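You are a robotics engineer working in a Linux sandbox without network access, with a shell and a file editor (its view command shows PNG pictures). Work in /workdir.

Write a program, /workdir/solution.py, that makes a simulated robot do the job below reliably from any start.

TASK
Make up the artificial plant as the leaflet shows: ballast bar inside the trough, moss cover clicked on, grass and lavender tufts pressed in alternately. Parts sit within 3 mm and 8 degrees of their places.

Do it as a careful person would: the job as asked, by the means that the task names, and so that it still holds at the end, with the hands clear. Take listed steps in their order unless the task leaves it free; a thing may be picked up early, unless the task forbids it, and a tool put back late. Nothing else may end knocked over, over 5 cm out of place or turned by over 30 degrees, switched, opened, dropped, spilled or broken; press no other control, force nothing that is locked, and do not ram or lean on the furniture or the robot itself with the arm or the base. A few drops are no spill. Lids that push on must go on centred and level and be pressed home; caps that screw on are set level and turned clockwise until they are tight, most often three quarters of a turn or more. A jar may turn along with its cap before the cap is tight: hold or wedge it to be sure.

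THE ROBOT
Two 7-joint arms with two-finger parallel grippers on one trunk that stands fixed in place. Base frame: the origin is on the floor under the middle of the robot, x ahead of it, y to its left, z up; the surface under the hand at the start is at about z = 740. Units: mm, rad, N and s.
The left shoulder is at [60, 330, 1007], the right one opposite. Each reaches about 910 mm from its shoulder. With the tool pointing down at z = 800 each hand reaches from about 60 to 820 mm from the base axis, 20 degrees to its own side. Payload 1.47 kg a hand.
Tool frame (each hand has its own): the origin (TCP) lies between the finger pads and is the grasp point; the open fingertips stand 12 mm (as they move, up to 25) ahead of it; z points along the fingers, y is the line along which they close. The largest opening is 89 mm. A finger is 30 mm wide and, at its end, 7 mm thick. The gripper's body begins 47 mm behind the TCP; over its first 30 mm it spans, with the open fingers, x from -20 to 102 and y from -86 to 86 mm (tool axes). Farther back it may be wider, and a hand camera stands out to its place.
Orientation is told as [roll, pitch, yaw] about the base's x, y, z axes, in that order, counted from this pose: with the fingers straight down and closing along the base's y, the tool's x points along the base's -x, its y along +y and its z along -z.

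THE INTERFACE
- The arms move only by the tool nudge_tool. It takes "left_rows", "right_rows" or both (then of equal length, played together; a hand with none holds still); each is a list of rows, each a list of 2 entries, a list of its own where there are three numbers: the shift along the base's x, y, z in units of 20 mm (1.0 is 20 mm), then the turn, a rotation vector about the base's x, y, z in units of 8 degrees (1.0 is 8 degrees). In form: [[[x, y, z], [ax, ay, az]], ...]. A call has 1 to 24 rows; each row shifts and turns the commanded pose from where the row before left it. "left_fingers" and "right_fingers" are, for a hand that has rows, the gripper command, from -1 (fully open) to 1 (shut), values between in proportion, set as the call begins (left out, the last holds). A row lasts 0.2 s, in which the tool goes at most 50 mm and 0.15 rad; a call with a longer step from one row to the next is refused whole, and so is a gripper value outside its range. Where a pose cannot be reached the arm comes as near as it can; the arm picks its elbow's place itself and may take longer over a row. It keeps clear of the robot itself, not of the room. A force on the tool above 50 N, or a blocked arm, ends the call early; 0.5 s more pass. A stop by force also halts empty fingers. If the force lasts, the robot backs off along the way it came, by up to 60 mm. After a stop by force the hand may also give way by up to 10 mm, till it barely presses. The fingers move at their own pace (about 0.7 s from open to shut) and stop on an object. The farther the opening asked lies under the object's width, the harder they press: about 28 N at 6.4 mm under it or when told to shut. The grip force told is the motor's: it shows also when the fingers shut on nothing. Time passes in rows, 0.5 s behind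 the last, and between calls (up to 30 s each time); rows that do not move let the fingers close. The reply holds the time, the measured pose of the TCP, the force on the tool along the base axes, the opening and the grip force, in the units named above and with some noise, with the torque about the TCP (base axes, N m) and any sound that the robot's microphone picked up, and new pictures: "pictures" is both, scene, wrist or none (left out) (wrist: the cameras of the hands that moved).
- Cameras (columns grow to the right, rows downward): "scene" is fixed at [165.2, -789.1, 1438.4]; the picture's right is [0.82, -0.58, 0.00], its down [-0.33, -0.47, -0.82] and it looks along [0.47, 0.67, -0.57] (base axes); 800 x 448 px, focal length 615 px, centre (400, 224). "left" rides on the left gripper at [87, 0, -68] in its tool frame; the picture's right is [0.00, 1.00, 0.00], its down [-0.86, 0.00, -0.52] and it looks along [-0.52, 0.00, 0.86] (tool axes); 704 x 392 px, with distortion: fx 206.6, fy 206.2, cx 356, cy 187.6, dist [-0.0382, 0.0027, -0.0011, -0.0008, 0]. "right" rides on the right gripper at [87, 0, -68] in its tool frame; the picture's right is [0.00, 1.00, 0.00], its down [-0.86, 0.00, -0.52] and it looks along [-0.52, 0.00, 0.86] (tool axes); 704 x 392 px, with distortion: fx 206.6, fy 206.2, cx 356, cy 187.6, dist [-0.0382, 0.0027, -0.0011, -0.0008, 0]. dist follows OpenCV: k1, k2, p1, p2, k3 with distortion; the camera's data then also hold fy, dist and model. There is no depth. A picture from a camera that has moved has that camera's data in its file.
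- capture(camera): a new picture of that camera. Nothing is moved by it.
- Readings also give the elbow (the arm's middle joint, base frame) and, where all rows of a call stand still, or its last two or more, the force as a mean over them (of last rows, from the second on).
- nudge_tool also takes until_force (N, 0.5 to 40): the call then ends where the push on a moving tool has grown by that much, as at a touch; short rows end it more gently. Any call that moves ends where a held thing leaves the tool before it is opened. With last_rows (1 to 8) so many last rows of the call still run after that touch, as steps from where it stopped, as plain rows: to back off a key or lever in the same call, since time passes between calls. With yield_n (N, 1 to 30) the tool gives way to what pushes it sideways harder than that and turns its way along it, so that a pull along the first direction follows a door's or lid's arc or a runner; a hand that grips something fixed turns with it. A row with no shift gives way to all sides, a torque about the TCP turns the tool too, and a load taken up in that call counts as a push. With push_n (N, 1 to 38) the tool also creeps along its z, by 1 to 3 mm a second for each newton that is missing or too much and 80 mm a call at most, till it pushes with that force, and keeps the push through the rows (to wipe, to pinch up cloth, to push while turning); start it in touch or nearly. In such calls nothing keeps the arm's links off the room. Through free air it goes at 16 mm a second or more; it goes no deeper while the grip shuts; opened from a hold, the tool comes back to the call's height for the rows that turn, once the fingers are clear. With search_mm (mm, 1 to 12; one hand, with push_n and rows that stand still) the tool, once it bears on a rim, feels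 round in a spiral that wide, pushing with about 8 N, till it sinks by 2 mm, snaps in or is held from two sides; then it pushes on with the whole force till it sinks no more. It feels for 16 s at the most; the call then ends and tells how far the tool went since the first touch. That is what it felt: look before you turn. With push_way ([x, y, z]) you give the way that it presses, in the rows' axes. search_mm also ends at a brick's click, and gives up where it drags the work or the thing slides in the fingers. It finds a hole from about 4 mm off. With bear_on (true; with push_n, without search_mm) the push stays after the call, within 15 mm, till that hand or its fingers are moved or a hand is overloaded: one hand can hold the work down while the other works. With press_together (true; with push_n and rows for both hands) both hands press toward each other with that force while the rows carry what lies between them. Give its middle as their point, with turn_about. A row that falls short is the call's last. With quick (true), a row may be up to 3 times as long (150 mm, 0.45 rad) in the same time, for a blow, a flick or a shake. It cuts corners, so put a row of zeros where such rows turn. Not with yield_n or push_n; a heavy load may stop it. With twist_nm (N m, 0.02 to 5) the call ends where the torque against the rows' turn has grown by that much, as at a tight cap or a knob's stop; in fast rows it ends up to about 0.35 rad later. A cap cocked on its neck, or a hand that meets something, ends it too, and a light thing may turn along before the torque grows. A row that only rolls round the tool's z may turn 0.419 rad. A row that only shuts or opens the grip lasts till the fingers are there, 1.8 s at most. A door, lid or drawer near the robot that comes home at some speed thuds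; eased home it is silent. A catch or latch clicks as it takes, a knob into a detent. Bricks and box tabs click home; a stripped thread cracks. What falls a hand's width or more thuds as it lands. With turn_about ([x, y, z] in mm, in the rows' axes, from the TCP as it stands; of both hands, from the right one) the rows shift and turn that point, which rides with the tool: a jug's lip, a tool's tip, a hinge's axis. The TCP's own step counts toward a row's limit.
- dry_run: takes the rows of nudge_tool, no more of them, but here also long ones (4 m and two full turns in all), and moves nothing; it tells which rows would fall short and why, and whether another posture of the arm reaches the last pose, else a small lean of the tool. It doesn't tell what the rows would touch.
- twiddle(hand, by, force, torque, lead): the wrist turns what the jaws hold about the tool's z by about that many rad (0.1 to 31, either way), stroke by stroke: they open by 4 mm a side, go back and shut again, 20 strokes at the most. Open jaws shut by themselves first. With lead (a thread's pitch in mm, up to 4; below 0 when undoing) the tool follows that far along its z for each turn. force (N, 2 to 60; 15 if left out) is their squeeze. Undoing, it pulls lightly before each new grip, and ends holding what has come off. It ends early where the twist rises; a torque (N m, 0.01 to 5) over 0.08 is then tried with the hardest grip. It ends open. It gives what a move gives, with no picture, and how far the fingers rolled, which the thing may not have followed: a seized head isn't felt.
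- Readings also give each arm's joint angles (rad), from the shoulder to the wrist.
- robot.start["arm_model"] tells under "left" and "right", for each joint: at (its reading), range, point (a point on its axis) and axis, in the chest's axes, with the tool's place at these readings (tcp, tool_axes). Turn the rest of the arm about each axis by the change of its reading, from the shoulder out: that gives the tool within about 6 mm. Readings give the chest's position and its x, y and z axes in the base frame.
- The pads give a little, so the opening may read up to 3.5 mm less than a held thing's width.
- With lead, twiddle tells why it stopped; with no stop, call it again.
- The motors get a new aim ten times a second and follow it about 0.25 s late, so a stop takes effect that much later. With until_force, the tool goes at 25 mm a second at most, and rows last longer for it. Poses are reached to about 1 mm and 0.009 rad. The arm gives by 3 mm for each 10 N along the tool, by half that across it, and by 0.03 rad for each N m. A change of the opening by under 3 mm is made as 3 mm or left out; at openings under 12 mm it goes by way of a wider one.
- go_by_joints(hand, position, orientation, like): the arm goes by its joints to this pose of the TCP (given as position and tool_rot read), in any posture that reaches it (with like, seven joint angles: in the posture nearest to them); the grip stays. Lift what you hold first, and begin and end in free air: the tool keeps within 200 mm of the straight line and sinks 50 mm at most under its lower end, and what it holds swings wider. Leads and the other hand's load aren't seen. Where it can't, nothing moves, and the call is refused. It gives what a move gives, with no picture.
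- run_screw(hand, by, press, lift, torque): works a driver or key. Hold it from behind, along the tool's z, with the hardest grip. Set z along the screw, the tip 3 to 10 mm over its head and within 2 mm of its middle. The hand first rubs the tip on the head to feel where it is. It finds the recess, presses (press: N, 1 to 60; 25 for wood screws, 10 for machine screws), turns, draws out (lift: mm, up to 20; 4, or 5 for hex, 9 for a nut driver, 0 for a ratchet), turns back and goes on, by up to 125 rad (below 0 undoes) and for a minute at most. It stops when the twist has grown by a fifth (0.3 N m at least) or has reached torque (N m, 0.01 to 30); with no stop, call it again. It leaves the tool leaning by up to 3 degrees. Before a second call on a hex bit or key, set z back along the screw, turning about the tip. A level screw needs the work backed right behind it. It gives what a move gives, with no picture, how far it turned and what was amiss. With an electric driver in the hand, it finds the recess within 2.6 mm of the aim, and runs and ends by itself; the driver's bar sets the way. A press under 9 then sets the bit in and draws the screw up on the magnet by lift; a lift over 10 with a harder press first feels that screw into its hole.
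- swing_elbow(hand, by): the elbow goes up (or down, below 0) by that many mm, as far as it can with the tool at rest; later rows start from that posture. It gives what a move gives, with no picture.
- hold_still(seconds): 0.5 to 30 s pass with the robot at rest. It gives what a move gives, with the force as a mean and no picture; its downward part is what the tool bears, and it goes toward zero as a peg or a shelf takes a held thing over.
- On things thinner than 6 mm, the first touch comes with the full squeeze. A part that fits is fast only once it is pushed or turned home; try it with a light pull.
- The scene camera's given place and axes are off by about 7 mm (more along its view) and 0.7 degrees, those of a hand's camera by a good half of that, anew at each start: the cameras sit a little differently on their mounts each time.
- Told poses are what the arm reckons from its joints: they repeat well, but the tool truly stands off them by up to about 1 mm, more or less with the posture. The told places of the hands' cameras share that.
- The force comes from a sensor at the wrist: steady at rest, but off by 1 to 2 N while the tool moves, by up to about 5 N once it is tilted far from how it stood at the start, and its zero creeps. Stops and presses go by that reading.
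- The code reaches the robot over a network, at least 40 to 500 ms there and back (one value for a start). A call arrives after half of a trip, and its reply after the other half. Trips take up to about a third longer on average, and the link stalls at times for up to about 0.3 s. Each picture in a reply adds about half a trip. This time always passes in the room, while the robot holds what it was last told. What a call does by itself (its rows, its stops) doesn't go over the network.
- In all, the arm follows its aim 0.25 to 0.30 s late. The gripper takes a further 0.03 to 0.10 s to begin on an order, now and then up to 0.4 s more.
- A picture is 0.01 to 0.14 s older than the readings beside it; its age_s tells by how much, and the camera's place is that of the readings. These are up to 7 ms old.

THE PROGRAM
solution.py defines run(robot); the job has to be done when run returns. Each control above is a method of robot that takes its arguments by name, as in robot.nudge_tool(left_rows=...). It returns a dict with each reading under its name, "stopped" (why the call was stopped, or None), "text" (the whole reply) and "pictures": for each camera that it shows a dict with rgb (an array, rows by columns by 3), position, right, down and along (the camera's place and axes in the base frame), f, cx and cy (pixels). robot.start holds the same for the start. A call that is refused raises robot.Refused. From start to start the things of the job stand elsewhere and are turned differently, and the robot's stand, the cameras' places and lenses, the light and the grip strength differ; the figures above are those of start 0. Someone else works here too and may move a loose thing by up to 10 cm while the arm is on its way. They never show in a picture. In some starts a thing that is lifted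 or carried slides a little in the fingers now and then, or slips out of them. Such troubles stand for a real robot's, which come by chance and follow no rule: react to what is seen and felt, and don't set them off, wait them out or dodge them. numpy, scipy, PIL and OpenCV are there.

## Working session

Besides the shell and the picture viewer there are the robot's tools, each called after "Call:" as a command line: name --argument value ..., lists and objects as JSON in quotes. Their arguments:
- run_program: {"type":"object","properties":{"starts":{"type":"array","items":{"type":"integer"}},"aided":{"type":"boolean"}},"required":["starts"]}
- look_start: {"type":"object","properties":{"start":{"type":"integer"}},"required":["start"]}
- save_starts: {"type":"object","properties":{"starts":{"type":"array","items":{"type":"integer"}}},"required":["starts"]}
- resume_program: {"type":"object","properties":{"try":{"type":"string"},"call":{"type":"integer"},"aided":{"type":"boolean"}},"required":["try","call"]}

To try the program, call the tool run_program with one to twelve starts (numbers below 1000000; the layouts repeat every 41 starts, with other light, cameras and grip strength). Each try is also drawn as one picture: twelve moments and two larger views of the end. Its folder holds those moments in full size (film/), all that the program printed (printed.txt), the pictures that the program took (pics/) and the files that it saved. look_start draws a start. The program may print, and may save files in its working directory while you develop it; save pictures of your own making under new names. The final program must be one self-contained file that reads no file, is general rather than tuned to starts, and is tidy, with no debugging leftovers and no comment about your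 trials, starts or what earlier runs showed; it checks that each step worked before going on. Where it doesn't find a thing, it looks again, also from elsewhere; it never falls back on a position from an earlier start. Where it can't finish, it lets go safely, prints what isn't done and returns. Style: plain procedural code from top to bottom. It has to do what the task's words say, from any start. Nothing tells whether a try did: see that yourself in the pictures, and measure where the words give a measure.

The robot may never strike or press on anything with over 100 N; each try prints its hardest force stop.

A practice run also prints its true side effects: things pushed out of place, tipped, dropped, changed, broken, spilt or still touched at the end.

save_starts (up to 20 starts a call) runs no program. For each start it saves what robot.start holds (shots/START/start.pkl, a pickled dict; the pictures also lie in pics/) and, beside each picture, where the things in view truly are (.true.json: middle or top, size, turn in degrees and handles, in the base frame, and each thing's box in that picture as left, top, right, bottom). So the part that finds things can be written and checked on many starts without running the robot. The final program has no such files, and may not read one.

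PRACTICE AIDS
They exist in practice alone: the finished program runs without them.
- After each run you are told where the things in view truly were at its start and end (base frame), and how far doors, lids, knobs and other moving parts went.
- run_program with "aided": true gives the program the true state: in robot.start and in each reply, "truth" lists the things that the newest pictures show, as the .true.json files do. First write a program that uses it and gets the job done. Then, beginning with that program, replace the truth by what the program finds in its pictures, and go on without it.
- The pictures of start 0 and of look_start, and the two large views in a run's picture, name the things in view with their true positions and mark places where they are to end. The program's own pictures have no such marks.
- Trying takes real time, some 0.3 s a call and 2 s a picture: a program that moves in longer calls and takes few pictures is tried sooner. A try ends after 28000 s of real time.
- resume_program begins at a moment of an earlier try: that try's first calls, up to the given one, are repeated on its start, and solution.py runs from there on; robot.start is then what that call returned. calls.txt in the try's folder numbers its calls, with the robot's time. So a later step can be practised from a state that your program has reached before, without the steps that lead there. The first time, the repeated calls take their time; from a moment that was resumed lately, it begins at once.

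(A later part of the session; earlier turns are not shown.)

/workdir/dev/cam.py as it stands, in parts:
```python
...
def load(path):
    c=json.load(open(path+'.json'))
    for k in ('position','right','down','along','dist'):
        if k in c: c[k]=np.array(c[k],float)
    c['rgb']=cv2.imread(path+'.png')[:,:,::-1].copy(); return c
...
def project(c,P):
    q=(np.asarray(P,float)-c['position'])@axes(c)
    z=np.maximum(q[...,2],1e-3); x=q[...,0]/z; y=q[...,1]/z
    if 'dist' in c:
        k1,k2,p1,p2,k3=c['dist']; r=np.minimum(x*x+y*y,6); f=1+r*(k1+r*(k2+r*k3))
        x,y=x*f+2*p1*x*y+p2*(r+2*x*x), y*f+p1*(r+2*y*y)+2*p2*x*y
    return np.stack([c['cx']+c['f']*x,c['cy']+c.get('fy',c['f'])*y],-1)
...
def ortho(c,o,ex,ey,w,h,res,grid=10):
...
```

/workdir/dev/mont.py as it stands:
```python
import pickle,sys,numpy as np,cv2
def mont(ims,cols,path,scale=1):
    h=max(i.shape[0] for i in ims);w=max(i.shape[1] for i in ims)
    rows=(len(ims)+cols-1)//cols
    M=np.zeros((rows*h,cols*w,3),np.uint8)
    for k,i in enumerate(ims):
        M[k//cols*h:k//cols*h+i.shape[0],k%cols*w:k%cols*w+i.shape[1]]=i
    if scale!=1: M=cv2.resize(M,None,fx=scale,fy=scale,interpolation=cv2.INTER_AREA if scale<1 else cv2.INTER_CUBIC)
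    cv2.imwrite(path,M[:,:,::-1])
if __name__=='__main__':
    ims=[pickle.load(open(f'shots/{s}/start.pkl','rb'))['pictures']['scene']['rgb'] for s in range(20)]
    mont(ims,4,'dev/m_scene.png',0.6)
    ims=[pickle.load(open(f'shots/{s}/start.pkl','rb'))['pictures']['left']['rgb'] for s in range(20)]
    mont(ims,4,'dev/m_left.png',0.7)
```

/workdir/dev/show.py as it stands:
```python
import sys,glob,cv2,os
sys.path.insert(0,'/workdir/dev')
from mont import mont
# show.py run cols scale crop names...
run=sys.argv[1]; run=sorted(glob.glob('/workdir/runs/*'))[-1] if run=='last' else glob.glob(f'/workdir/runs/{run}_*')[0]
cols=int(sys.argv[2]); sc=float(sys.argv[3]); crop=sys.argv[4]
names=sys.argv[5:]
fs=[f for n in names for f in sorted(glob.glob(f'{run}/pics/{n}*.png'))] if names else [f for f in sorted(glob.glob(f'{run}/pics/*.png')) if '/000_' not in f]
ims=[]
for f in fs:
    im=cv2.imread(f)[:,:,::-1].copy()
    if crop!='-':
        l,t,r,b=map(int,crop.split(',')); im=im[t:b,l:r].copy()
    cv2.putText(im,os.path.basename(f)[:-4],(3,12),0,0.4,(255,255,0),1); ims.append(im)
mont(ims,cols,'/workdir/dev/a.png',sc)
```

Call:
run_program --starts '[0]' --aided true

```text
start 0: the program ran to its end; ended at 255 s after 98 calls; force stops 0; side effects: none; picture: runs/013_start0/film.png
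truly, at the start (base frame, mm): plant trough middle [589.0, -123.0, 765.0], turned 0.0 degrees; ballast bar middle [714.0, -403.0, 754.0], turned -108.0 degrees; moss cover middle [574.0, -228.0, 748.0], turned -1.0 degrees; grass tuft middle [444.0, 322.0, 753.0], turned -173.0 degrees; lavender tuft middle [557.0, -2.0, 753.0], turned 3.0 degrees; grass tuft middle [441.0, 6.0, 753.0], turned -74.0 degrees; lavender tuft middle [672.0, 123.0, 753.0], turned 113.0 degrees; grass tuft middle [704.0, 20.0, 753.0], turned -71.0 degrees; lavender tuft middle [705.0, 271.0, 753.0], turned -50.0 degrees; grass tuft middle [385.0, 171.0, 753.0], turned 137.0 degrees; tuft rack middle [550.0, 245.0, 748.0], turned -90.0 degrees
truly, at the end (base frame, mm): plant trough middle [589.0, -123.0, 765.0], turned 0.0 degrees; ballast bar middle [714.0, -403.0, 754.0], turned -108.0 degrees; moss cover middle [574.0, -228.0, 748.0], turned -1.0 degrees; grass tuft middle [480.0, 320.0, 753.0], turned 123.0 degrees; lavender tuft middle [557.0, -2.0, 753.0], turned 3.0 degrees; grass tuft middle [441.0, 6.0, 753.0], turned -74.0 degrees; lavender tuft middle [672.0, 123.0, 753.0], turned 113.0 degrees; grass tuft middle [704.0, 20.0, 753.0], turned -71.0 degrees; lavender tuft middle [705.0, 271.0, 753.0], turned -50.0 degrees; grass tuft middle [385.0, 171.0, 753.0], turned 137.0 degrees; tuft rack middle [561.0, 244.0, 748.0], turned -95.0 degrees; leaflet middle [869.0, -30.0, 873.0], turned -90.0 degrees
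joints left [ 0.11 -0.18 -0.02  2.44 -0.    0.88 -1.36] 0.0 [0.124, -0.182, -0.033, 2.443, -0.009, 0.878, -1.351] 2.3 None
18 767 13.9 13.7 [444, 322, 753] 79 [444, 323, 755] 83 [444, 323, 788] 83 [444, 324, 788] 83 [445, 323, 788] 83
18 766 13.9 13.7 [459, 322, 753] 80 [459, 323, 753] 80 [459, 322, 787] 80 [460, 322, 786] 80 [460, 323, 787] 79
14 767 13.9 13.7 [467, 323, 753] 79 [468, 322, 755] 78 [468, 322, 788] 79 [468, 322, 787] 79 [468, 323, 788] 79
22 767 15.1 14.9 [472, 321, 753] 79 [479, 323, 753] 81 [465, 321, 773] 80 [466, 322, 773] 80 [472, 323, 780] 80
26 767 17.5 17.5 [473, 323, 753] 80 [474, 324, 755] 81 [472, 324, 787] 81 [473, 324, 787] 81 [473, 324, 787] 81
30 767 19.7 19.2 [479, 321, 753] 79 [479, 323, 754] 80 [479, 323, 787] 80 [479, 323, 786] 80 [478, 324, 786] 80
45 767 31.2 31.2 [481, 321, 753] 79 [480, 321, 754] 79 [479, 321, 787] 78 [479, 321, 788] 78 [479, 321, 787] 78
65 767 31.7 31.7 [481, 321, 753] 79 [480, 320, 753] 80 [480, 320, 787] 81 [481, 320, 787] 81 [481, 320, 786] 80
65 774 31.9 31.9 [479, 320, 753] 80 [478, 321, 753] 80 [478, 320, 779] 80 [478, 320, 779] 80 [478, 320, 780] 80
joints right [ 0.41 -0.07  0.08  2.17  0.01  1.04  0.49] 0.0 [0.541, -0.068, -0.047, 2.168, -0.002, 1.042, 0.494] 246.7 None
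joints left [0.01 0.05 0.01 2.12 1.12 1.26 1.05] 0.0 [-0.077, 0.049, 0.099, 2.117, 1.114, 1.258, 1.056] 250.5 None
 t 254.3 [450.0, -119.9, 949.8] [0.005, 0.002, 1.564] F [0.2, 0.1, 0.2] T [-0.01, 0.04, 0.0] gap 13.7 0.1 []
```

```bash
cd /workdir; ls runs/013_start0/pics | grep png; python3 - <<'E'
import sys,glob;sys.path.insert(0,'dev')
from cam import *;from mont import mont
f=sorted(glob.glob('runs/013_start0/pics/*_left.png'))[-2:]
ims=[ortho(load(x[:-4]),[450,-120,1050],[-1,0,0],[0,0,-1],400,300,0.5,20) for x in f]
mont(ims,2,'dev/a.png')
E
```

```text
000_left.png
000_right.png
000_scene.png
002_left.png
120_left.png
122_left.png
```

View /workdir/dev/a.png

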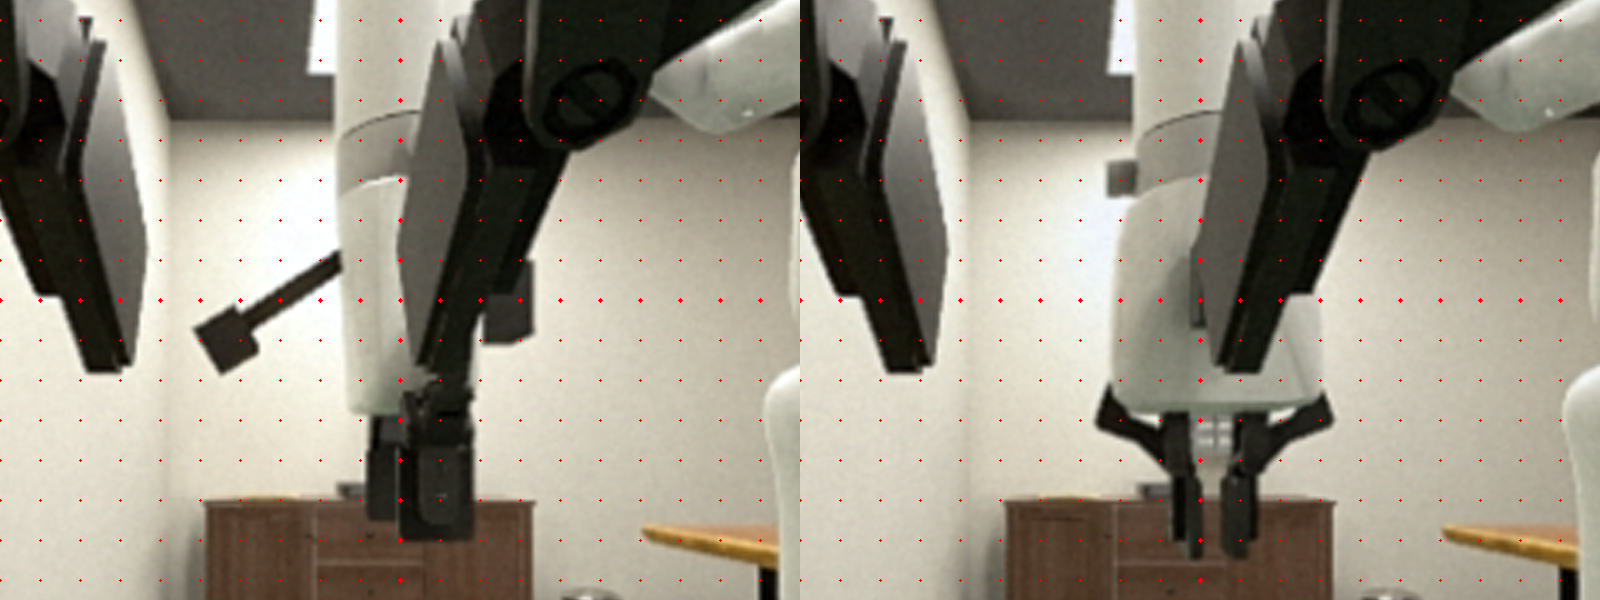

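```bash
cd /workdir; python3 - <<'E'
import sys,pickle;sys.path.insert(0,'dev')
from cam import *;from mont import mont
from scipy.spatial.transform import Rotation as Rot
R0=np.diag([-1.,1,-1]);ims=[];out=[]
for s in range(40):
  d=pickle.load(open(f'shots/{s}/start.pkl','rb'))
  for h in ['left','right']:
    c=d['pictures'][h];p=np.array(d[h+'_position']);R=Rot.from_euler('xyz',d[h+'_tool_rot']).as_matrix()@R0
    out.append(np.r_[R.T@(c['position']-p),R.T@c['along'],R.T@c['right'],d[h+'_finger_gap']])
    if s in(0,3,4) and h=='left':
        im=cv2.resize(c['rgb'][205:365,140:300],None,fx=3,fy=3,interpolation=cv2.INTER_CUBIC)
        im=(np.clip(im/255*1.5,0,1)**0.6*255).astype(np.uint8)
        for P in [(15,-44.4,12.4),(15,-51.4,12.4),(-15,-44.4,12.4),(15,-51.4,4.4),(15,-58.4,4.4),(-15,-44.4,-25),(15,-44.4,-25)]:
            u=(project(c,p+R@np.array(P))-[140,205]+.5)*3-.5; cv2.circle(im,tuple(int(round(x)) for x in u),2,(255,0,0),-1)
        ims.append(im)
out=np.array(out);print(out.mean(0).round(4),out.std(0).round(4))
mont(ims,3,'dev/a.png')
E
```

```text
[ 8.68494e+01  8.40000e-03 -6.76172e+01 -5.16800e-01 -1.00000e-04
  8.56100e-01 -1.00000e-04  1.00000e+00  0.00000e+00  8.88025e+01] [9.378e-01 8.720e-01 5.757e-01 1.000e-03 1.000e-03 6.000e-04 1.000e-03
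 0.000e+00 1.000e-03 7.900e-02]
```

View /workdir/dev/a.png

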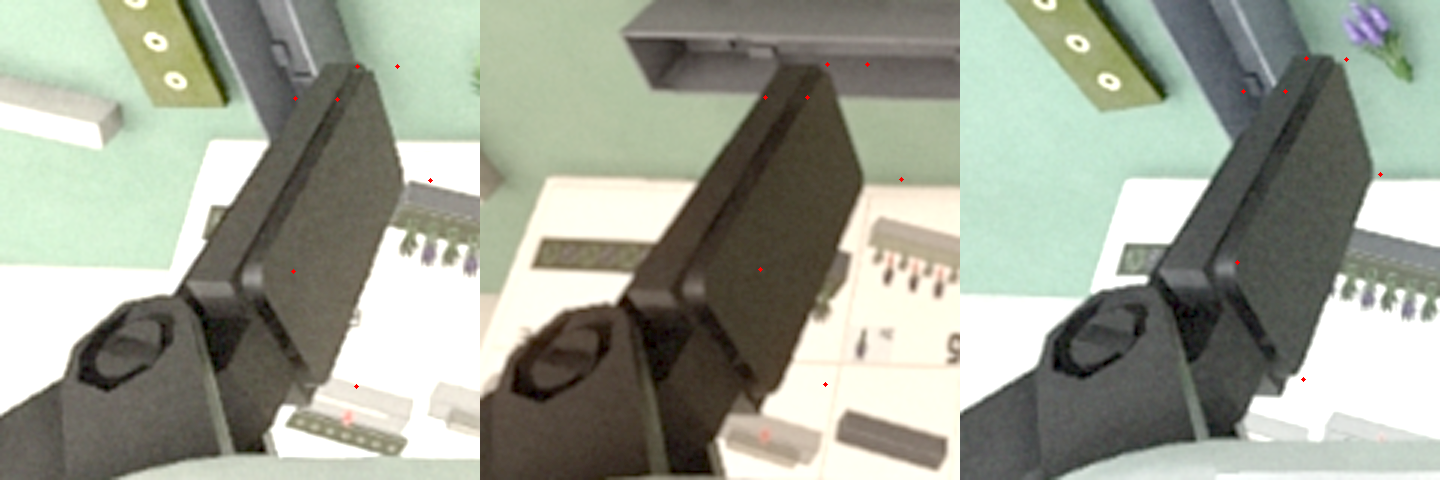

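```bash
mkdir -p /workdir/src; cd /workdir; cat > src/a_head.py <<'E'
"""Makes up the artificial plant: ballast bar into the trough, moss cover clicked on, then
four grass tufts and three lavender tufts pressed into alternate sockets.

A lying tuft is taken up by its collar with one hand and passed to the other, which holds it
by the head and presses it in from above. Lengths are in mm and angles in rad, in the base frame.
"""
import cv2
import numpy as np
from scipy import ndimage
from scipy.optimize import least_squares
from scipy.spatial.transform import Rotation

HANDS = ("left", "right")
SIDE = {"left": 1.0, "right": -1.0}
OTHER = {"left": "right", "right": "left"}
DEG = np.pi / 180
UP = np.array([0.0, 0.0, 1.0])
DOWN_POSE = np.diag([-1.0, 1.0, -1.0])
ELBOW_UP = np.array([0.0, 0.1, 0.0, 1.9, 0.0, 1.1, 0.0])
TABLE = 740.0
CRUISE = 975.0
OPEN = 88.8

state = {}


# ---------------------------------------------------------------- geometry

def unit(v):
    v = np.asarray(v, float)
    return v / np.linalg.norm(v, axis=-1, keepdims=True)


def turn(vector):
    return cv2.Rodrigues(np.asarray(vector, float))[0]


def turn_of(matrix):
    return Rotation.from_matrix(matrix).as_rotvec()


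def level(angle):
    return np.array([np.cos(angle), np.sin(angle), 0.0])


def bearing(v):
    return np.arctan2(v[1], v[0])


def wrap(angle, period=2 * np.pi):
    return (angle + period / 2) % period - period / 2


def at_height(point, z):
    return np.array([point[0], point[1], z], float)


def frame(z, x):
    """Axes with the given z, and with x as near as possible to the given x."""
    z = unit(z)
    x = unit(x - z * np.dot(x, z))
    return np.column_stack([x, np.cross(z, x), z])


def swing(a, b):
    """Rotation vector of the shortest turn from direction a to direction b."""
    axis = np.cross(a, b)
    size = np.linalg.norm(axis)
    return axis * np.arctan2(size, np.dot(a, b)) / size if size > 1e-9 else np.zeros(3)


def hand_down(heading, pitch=0.0, roll=0.0):
    """Fingers down, camera towards the heading; pitch swings the fingertips towards the camera."""
    return frame(-UP, level(heading)) @ turn([0, pitch, 0]) @ turn([roll, 0, 0])


E
cat > src/b_arm.py <<'E'
# ---------------------------------------------------------------- the arms

def shoulder(hand):
    return state["chest"] + state["arms"][hand]["point"][1]


def forward(hand, joints):
    """Tool position, tool axes, and each joint's point and axis at these joint angles."""
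    model = state["arms"][hand]
    spin, shift, points, axes = np.eye(3), state["chest"], [], []
    for point, axis, angle in zip(model["point"], model["axis"], joints - model["at"]):
        points.append(spin @ point + shift)
        axes.append(spin @ axis)
        spin = spin @ turn(axis * angle)
        shift = points[-1] - spin @ point
    return spin @ model["tcp"] + shift, spin @ model["tool_axes"].T, np.array(points), np.array(axes)


def inverse(hand, position, axes, seed=None):
    """Joint angles (the last one not wrapped) for a pose, or None where it is out of reach."""
    limits = state["arms"][hand]["range"][:6]
    joints = ELBOW_UP.copy() if seed is None else np.array(seed, float)
    for count in range(30):
        tcp, now, points, spins = forward(hand, joints)
        error = np.r_[(position - tcp) / 300, turn_of(axes @ now.T)]
        if np.linalg.norm(error) < 0.003 and (seed is not None or count > 5):
            return joints
        jacobian = np.vstack([np.cross(spins, tcp - points).T / 300, spins.T])
        back = jacobian.T @ np.linalg.inv(jacobian @ jacobian.T + 0.001 * np.eye(6))
        step = back @ error
        if seed is None and count < 12:
            step -= 0.5 * joints[2] * (np.eye(7) - back @ jacobian)[:, 2]
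        joints += step / max(1.0, np.abs(step).max() / 0.5)
        joints[:6] = np.clip(joints[:6], limits[:, 0], limits[:, 1])
    return None


def stretch(hand, position, axes):
    """About how far the wrist is from the shoulder at this pose; the arm is straight at 644."""
    reach = position - 247 * axes[:, 2] - shoulder(hand)
    along = reach @ axes[:, 2]
    return np.hypot(along, np.sqrt(reach @ reach - along ** 2) - 76)


def reachable(hand, position, axes, limit=634):
    if not 300 < stretch(hand, position, axes) < limit:
        return False
    joints = inverse(hand, position, axes)
    return joints is not None and abs(wrap(joints[6])) < 2.85


def pose(hand):
    reading = state["reading"]
    tilt = Rotation.from_euler("xyz", reading[hand + "_tool_rot"]).as_matrix()
    return np.array(reading[hand + "_position"], float), tilt @ DOWN_POSE


def gap(hand):
    return state["reading"][hand + "_finger_gap"]


def take_in(reply):
    state["reading"] = reply
    state["heard"] += [line for line in reply["text"].splitlines() if line.startswith("heard")]
    return reply


def play(hand, poses, opening=None, rest=0, **options):
    """Runs the hand through the poses, one a row. Tells whether it got through them all."""
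    position, axes = state["aim"][hand]
    rows = []
    for next_position, next_axes in poses:
        rows.append([((next_position - position) / 20).tolist(),
                     (turn_of(next_axes @ axes.T) / (8 * DEG)).tolist()])
        position, axes = next_position, next_axes
    rows += [[[0, 0, 0], [0, 0, 0]]] * rest
    if opening is not None:
        options[hand + "_fingers"] = float(np.clip(1 - 2 * opening / OPEN, -1, 1))
    for first in range(0, len(rows), 24):
        reply = take_in(state["robot"].nudge_tool(**{hand + "_rows": rows[first:first + 24]}, **options))
        if reply["stopped"]:
            state["aim"][hand] = pose(hand)
            return False
    state["aim"][hand] = position, axes
    return True


def line(start, end, step, whole_turns=0):
    """Evenly spaced poses on the straight way between two poses."""
    (p0, r0), (p1, r1) = start, end
    lean = swing(r0[:, 2], r1[:, 2])
    twist = turn_of((turn(lean) @ r0).T @ r1)[2] + 2 * np.pi * whole_turns
    angle = np.hypot(np.linalg.norm(lean), twist)
    count = int(max(1, np.ceil(np.linalg.norm(p1 - p0) / step), np.ceil(angle / 0.14)))
    return [(p0 + (p1 - p0) * t, turn(lean * t) @ r0 @ turn([0, 0, twist * t]))
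            for t in np.arange(1, count + 1) / count]


def move(hand, position, axes=None, step=45, **options):
    """Moves in a straight line, turning the wrist the way round that its last joint allows."""
    start = state["aim"][hand]
    end = np.array(position, float), start[1] if axes is None else axes
    poses = line(start, end, step)
    if np.linalg.norm(turn_of(end[1] @ start[1].T)) > 0.5:
        joints = np.array(state["reading"][hand + "_joint angles"], float)
        for on_the_way in poses:
            found = inverse(hand, *on_the_way, seed=joints)
            joints = joints if found is None else found
        if abs(joints[6]) > np.pi:
            _, now, _, spins = forward(hand, joints)
            poses = line(start, end, step, -np.sign(joints[6] * (spins[6] @ now[:, 2])))
    return play(hand, poses, **options)


def set_fingers(hand, opening):
    play(hand, [], opening=opening, rest=5)
    return gap(hand)


def arrived(hand):
    """Tells whether the hand is where it was sent; if it is not, later moves start where it is."""
    (position, axes), (aim, aim_axes) = pose(hand), state["aim"][hand]
    if np.linalg.norm(position - aim) < 3.5 and np.linalg.norm(turn_of(axes @ aim_axes.T)) < 0.035:
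        return True
    state["aim"][hand] = position, axes
    return False


def by_joints(hand, position, axes):
    """Goes to a pose in free air with the elbow up, whatever posture the arm is in."""
    joints = inverse(hand, position, axes)
    if joints is None:
        return False
    joints[6] = wrap(joints[6])
    angles = Rotation.from_matrix(axes @ DOWN_POSE).as_euler("xyz")
    try:
        take_in(state["robot"].go_by_joints(hand=hand, position=position.tolist(),
                                            orientation=angles.tolist(), like=joints.tolist()))
    except state["robot"].Refused:
        return False
    state["aim"][hand] = position, axes
    return arrived(hand)


def overhead(hand, position, axes, height):
    """The point over a position at that height, drawn in towards the shoulder as reach demands."""
    point = at_height(position, max(height, position[2]))
    inward = unit(at_height(shoulder(hand) - point, 0))
    while stretch(hand, point, axes) > 636:
        point = point + 3 * inward
    return point


def travel(hand, position, axes, height=CRUISE, step=45, **options):
    """Goes up to the height, across, and down to the pose."""
    here, now = state["aim"][hand]
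    if here[2] < height - 1 and not move(hand, overhead(hand, here, now, height), step=step):
        return False
    above = overhead(hand, position, axes, height)
    move(hand, above, axes, step=step, **options)
    if not arrived(hand) and not by_joints(hand, above, axes):
        return False
    if np.linalg.norm(above - position) > 0.5:
        move(hand, position, axes, step=step)
    return arrived(hand)


def park(hand):
    spot = np.array([400.0, 480 * SIDE[hand], 1010.0])
    if np.linalg.norm(pose(hand)[0] - spot) > 10:
        travel(hand, spot, hand_down(0.0))


def begin(robot):
    start = robot.start
    state.update(robot=robot, reading=start, heard=[], chest=np.array(start["chest position"], float))
    state["arms"] = {hand: {key: np.array(value, float) for key, value in start["arm_model"][hand].items()}
                     for hand in HANDS}
    state["aim"] = {hand: pose(hand) for hand in HANDS}


E
cat src/a_head.py src/b_arm.py > solution.py; cat >> solution.py <<'E'
import pickle
def run(robot):
    begin(robot); log=[]
    T={}
    def seen(r):
        for t in r.get('truth',[]): T[(t['name'],tuple(t['centre']))]=t
    seen(robot.start)
    def shot(h,tag):
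        play(h,[],rest=1)
        r=robot.capture(camera=h); seen(r); c=dict(r['pictures'][h]); c['tag']=tag; c['hand']=h; c['pose']=pose(h)
        c['rgb']=cv2.imencode('.png',c['rgb'])[1]; log.append(c)
    for h in ('left','right'):
        ok=by_joints(h,np.array([360,280*SIDE[h],1030.]),hand_down(0,25*DEG))
        if not ok: print('fail',h)
    for h in HANDS: shot(h,'survey')
    for h in HANDS:
        move(h,[580,280*SIDE[h],1030]); shot(h,'survey')
    park('left')
    get=lambda n:[t for t in T.values() if n in t['name']]
    h='right'
    for name in ('moss','ballast','trough'):
        t=get(name)[0]; c=np.array(t['centre']); out=bearing(c-shoulder(h))
        if name=='moss':
            for a,z in ((-80,860),(0,860),(80,860)):
                R=hand_down(out+a*DEG); p=at_height(c-40*R[:,0],z)
                p=overhead(h,p,R,z)
                print(travel(h,p,R,height=880),end=' '); shot(h,'cal')
        y=out+wrap(t['yaw']*DEG-out,np.pi)
        R=hand_down(y,15*DEG); p=overhead(h,at_height(c-50*level(y),880),R,880)
        print(travel(h,p,R,height=880),end=' '); shot(h,name)
    for h in ('right','left'):
        for t in [t for t in T.values() if t['name'].endswith('tuft')]:
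            c=np.array(t['centre'])
            if (c[1]>-20)!=(h=='left'): continue
            out=bearing(c-shoulder(h)); R=hand_down(out); p=overhead(h,at_height(c-70*level(out),870),R,870)
            print(travel(h,p,R,height=880),end=' '); shot(h,'tuft'); log[-1]['target']=t
        park(h)
    print(state['reading']['left_joint angles'],state['reading']['right_joint angles'])
    pickle.dump(dict(log=log,truth=list(T.values())),open('data.pkl','wb'))
E
```

```text
(no output)
```

Call:
run_program --starts '[43,47]' --aided true

```text
start 43: the program ran to its end; ended at 112 s after 75 calls; force stops 0; side effects: none; picture: runs/014_start43/film.png
truly, at the start (base frame, mm): plant trough middle [605.0, -49.0, 765.0], turned 172.0 degrees; ballast bar middle [676.0, -420.0, 754.0], turned 147.0 degrees; moss cover middle [533.0, -193.0, 748.0], turned 162.0 degrees; grass tuft middle [683.0, 116.0, 753.0], turned 9.0 degrees; lavender tuft middle [341.0, 88.0, 753.0], turned -165.0 degrees; grass tuft middle [581.0, 314.0, 760.0], turned -149.0 degrees; lavender tuft middle [424.0, 272.0, 753.0], turned -72.0 degrees; grass tuft middle [508.0, 376.0, 753.0], turned 77.0 degrees; lavender tuft middle [710.0, 222.0, 753.0], turned -172.0 degrees; grass tuft middle [668.0, 43.0, 753.0], turned 53.0 degrees; tuft rack middle [550.0, 195.0, 748.0], turned -90.0 degrees
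truly, at the end (base frame, mm): plant trough middle [605.0, -49.0, 765.0], turned 172.0 degrees; ballast bar middle [676.0, -420.0, 754.0], turned 147.0 degrees; moss cover middle [533.0, -193.0, 748.0], turned 162.0 degrees; grass tuft middle [683.0, 116.0, 753.0], turned 9.0 degrees; lavender tuft middle [341.0, 88.0, 753.0], turned -165.0 degrees; grass tuft middle [581.0, 314.0, 760.0], turned -149.0 degrees; lavender tuft middle [424.0, 272.0, 753.0], turned -72.0 degrees; grass tuft middle [508.0, 376.0, 753.0], turned 77.0 degrees; lavender tuft middle [710.0, 222.0, 753.0], turned -172.0 degrees; grass tuft middle [668.0, 43.0, 753.0], turned 53.0 degrees; tuft rack middle [550.0, 195.0, 748.0], turned -90.0 degrees
True True True True True True True True True True True True True [-0.131, -0.367, -0.251, 2.271, -0.091, 1.23, -0.339] [-0.154, -0.365, -0.229, 2.269, -0.084, 1.232, -0.344]

start 47: the program ran to its end; ended at 87 s after 74 calls; force stops 0; side effects: none; picture: runs/014_start47/film.png
truly, at the start (base frame, mm): plant trough middle [624.0, -184.0, 765.0], turned -156.0 degrees; ballast bar middle [711.0, -440.0, 754.0], turned -20.0 degrees; moss cover middle [671.0, -345.0, 748.0], turned -180.0 degrees; grass tuft middle [537.0, 292.0, 753.0], turned 174.0 degrees; lavender tuft middle [466.0, 102.0, 753.0], turned 48.0 degrees; grass tuft middle [437.0, -43.0, 753.0], turned -33.0 degrees; lavender tuft middle [686.0, 376.0, 753.0], turned 73.0 degrees; grass tuft middle [537.0, 226.0, 764.0], turned -37.0 degrees; lavender tuft middle [371.0, 174.0, 753.0], turned -106.0 degrees; grass tuft middle [734.0, 134.0, 753.0], turned 109.0 degrees; tuft rack middle [600.0, 195.0, 748.0], turned -90.0 degrees; leaflet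 middle [919.0, -80.0, 873.0], turned -90.0 degrees
truly, at the end (base frame, mm): plant trough middle [624.0, -184.0, 765.0], turned -156.0 degrees; ballast bar middle [711.0, -440.0, 754.0], turned -20.0 degrees; moss cover middle [671.0, -345.0, 748.0], turned -180.0 degrees; grass tuft middle [537.0, 292.0, 753.0], turned 174.0 degrees; lavender tuft middle [466.0, 102.0, 753.0], turned 48.0 degrees; grass tuft middle [437.0, -43.0, 753.0], turned -33.0 degrees; lavender tuft middle [686.0, 376.0, 753.0], turned 73.0 degrees; grass tuft middle [537.0, 226.0, 764.0], turned -37.0 degrees; lavender tuft middle [371.0, 174.0, 753.0], turned -106.0 degrees; grass tuft middle [734.0, 134.0, 753.0], turned 109.0 degrees; tuft rack middle [600.0, 195.0, 748.0], turned -90.0 degrees
True True True True True True True True True True True True True [-0.166, -0.367, -0.215, 2.274, -0.08, 1.225, -0.342] [-0.305, -0.36, -0.096, 2.272, -0.037, 1.227, -0.384]
```

```bash
cd /workdir; ls runs | tail -3; d=$(ls -d runs/* | tail -1); ls $d; df -h . | tail -1; python3 dev/show.py last 4 0.65 -
```

```text
013_start0
014_start43
014_start47
calls.txt
data.pkl
film
film.png
pics
printed.txt
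solution.py
/dev/vda        252G  1.7G   80G   2% /
```

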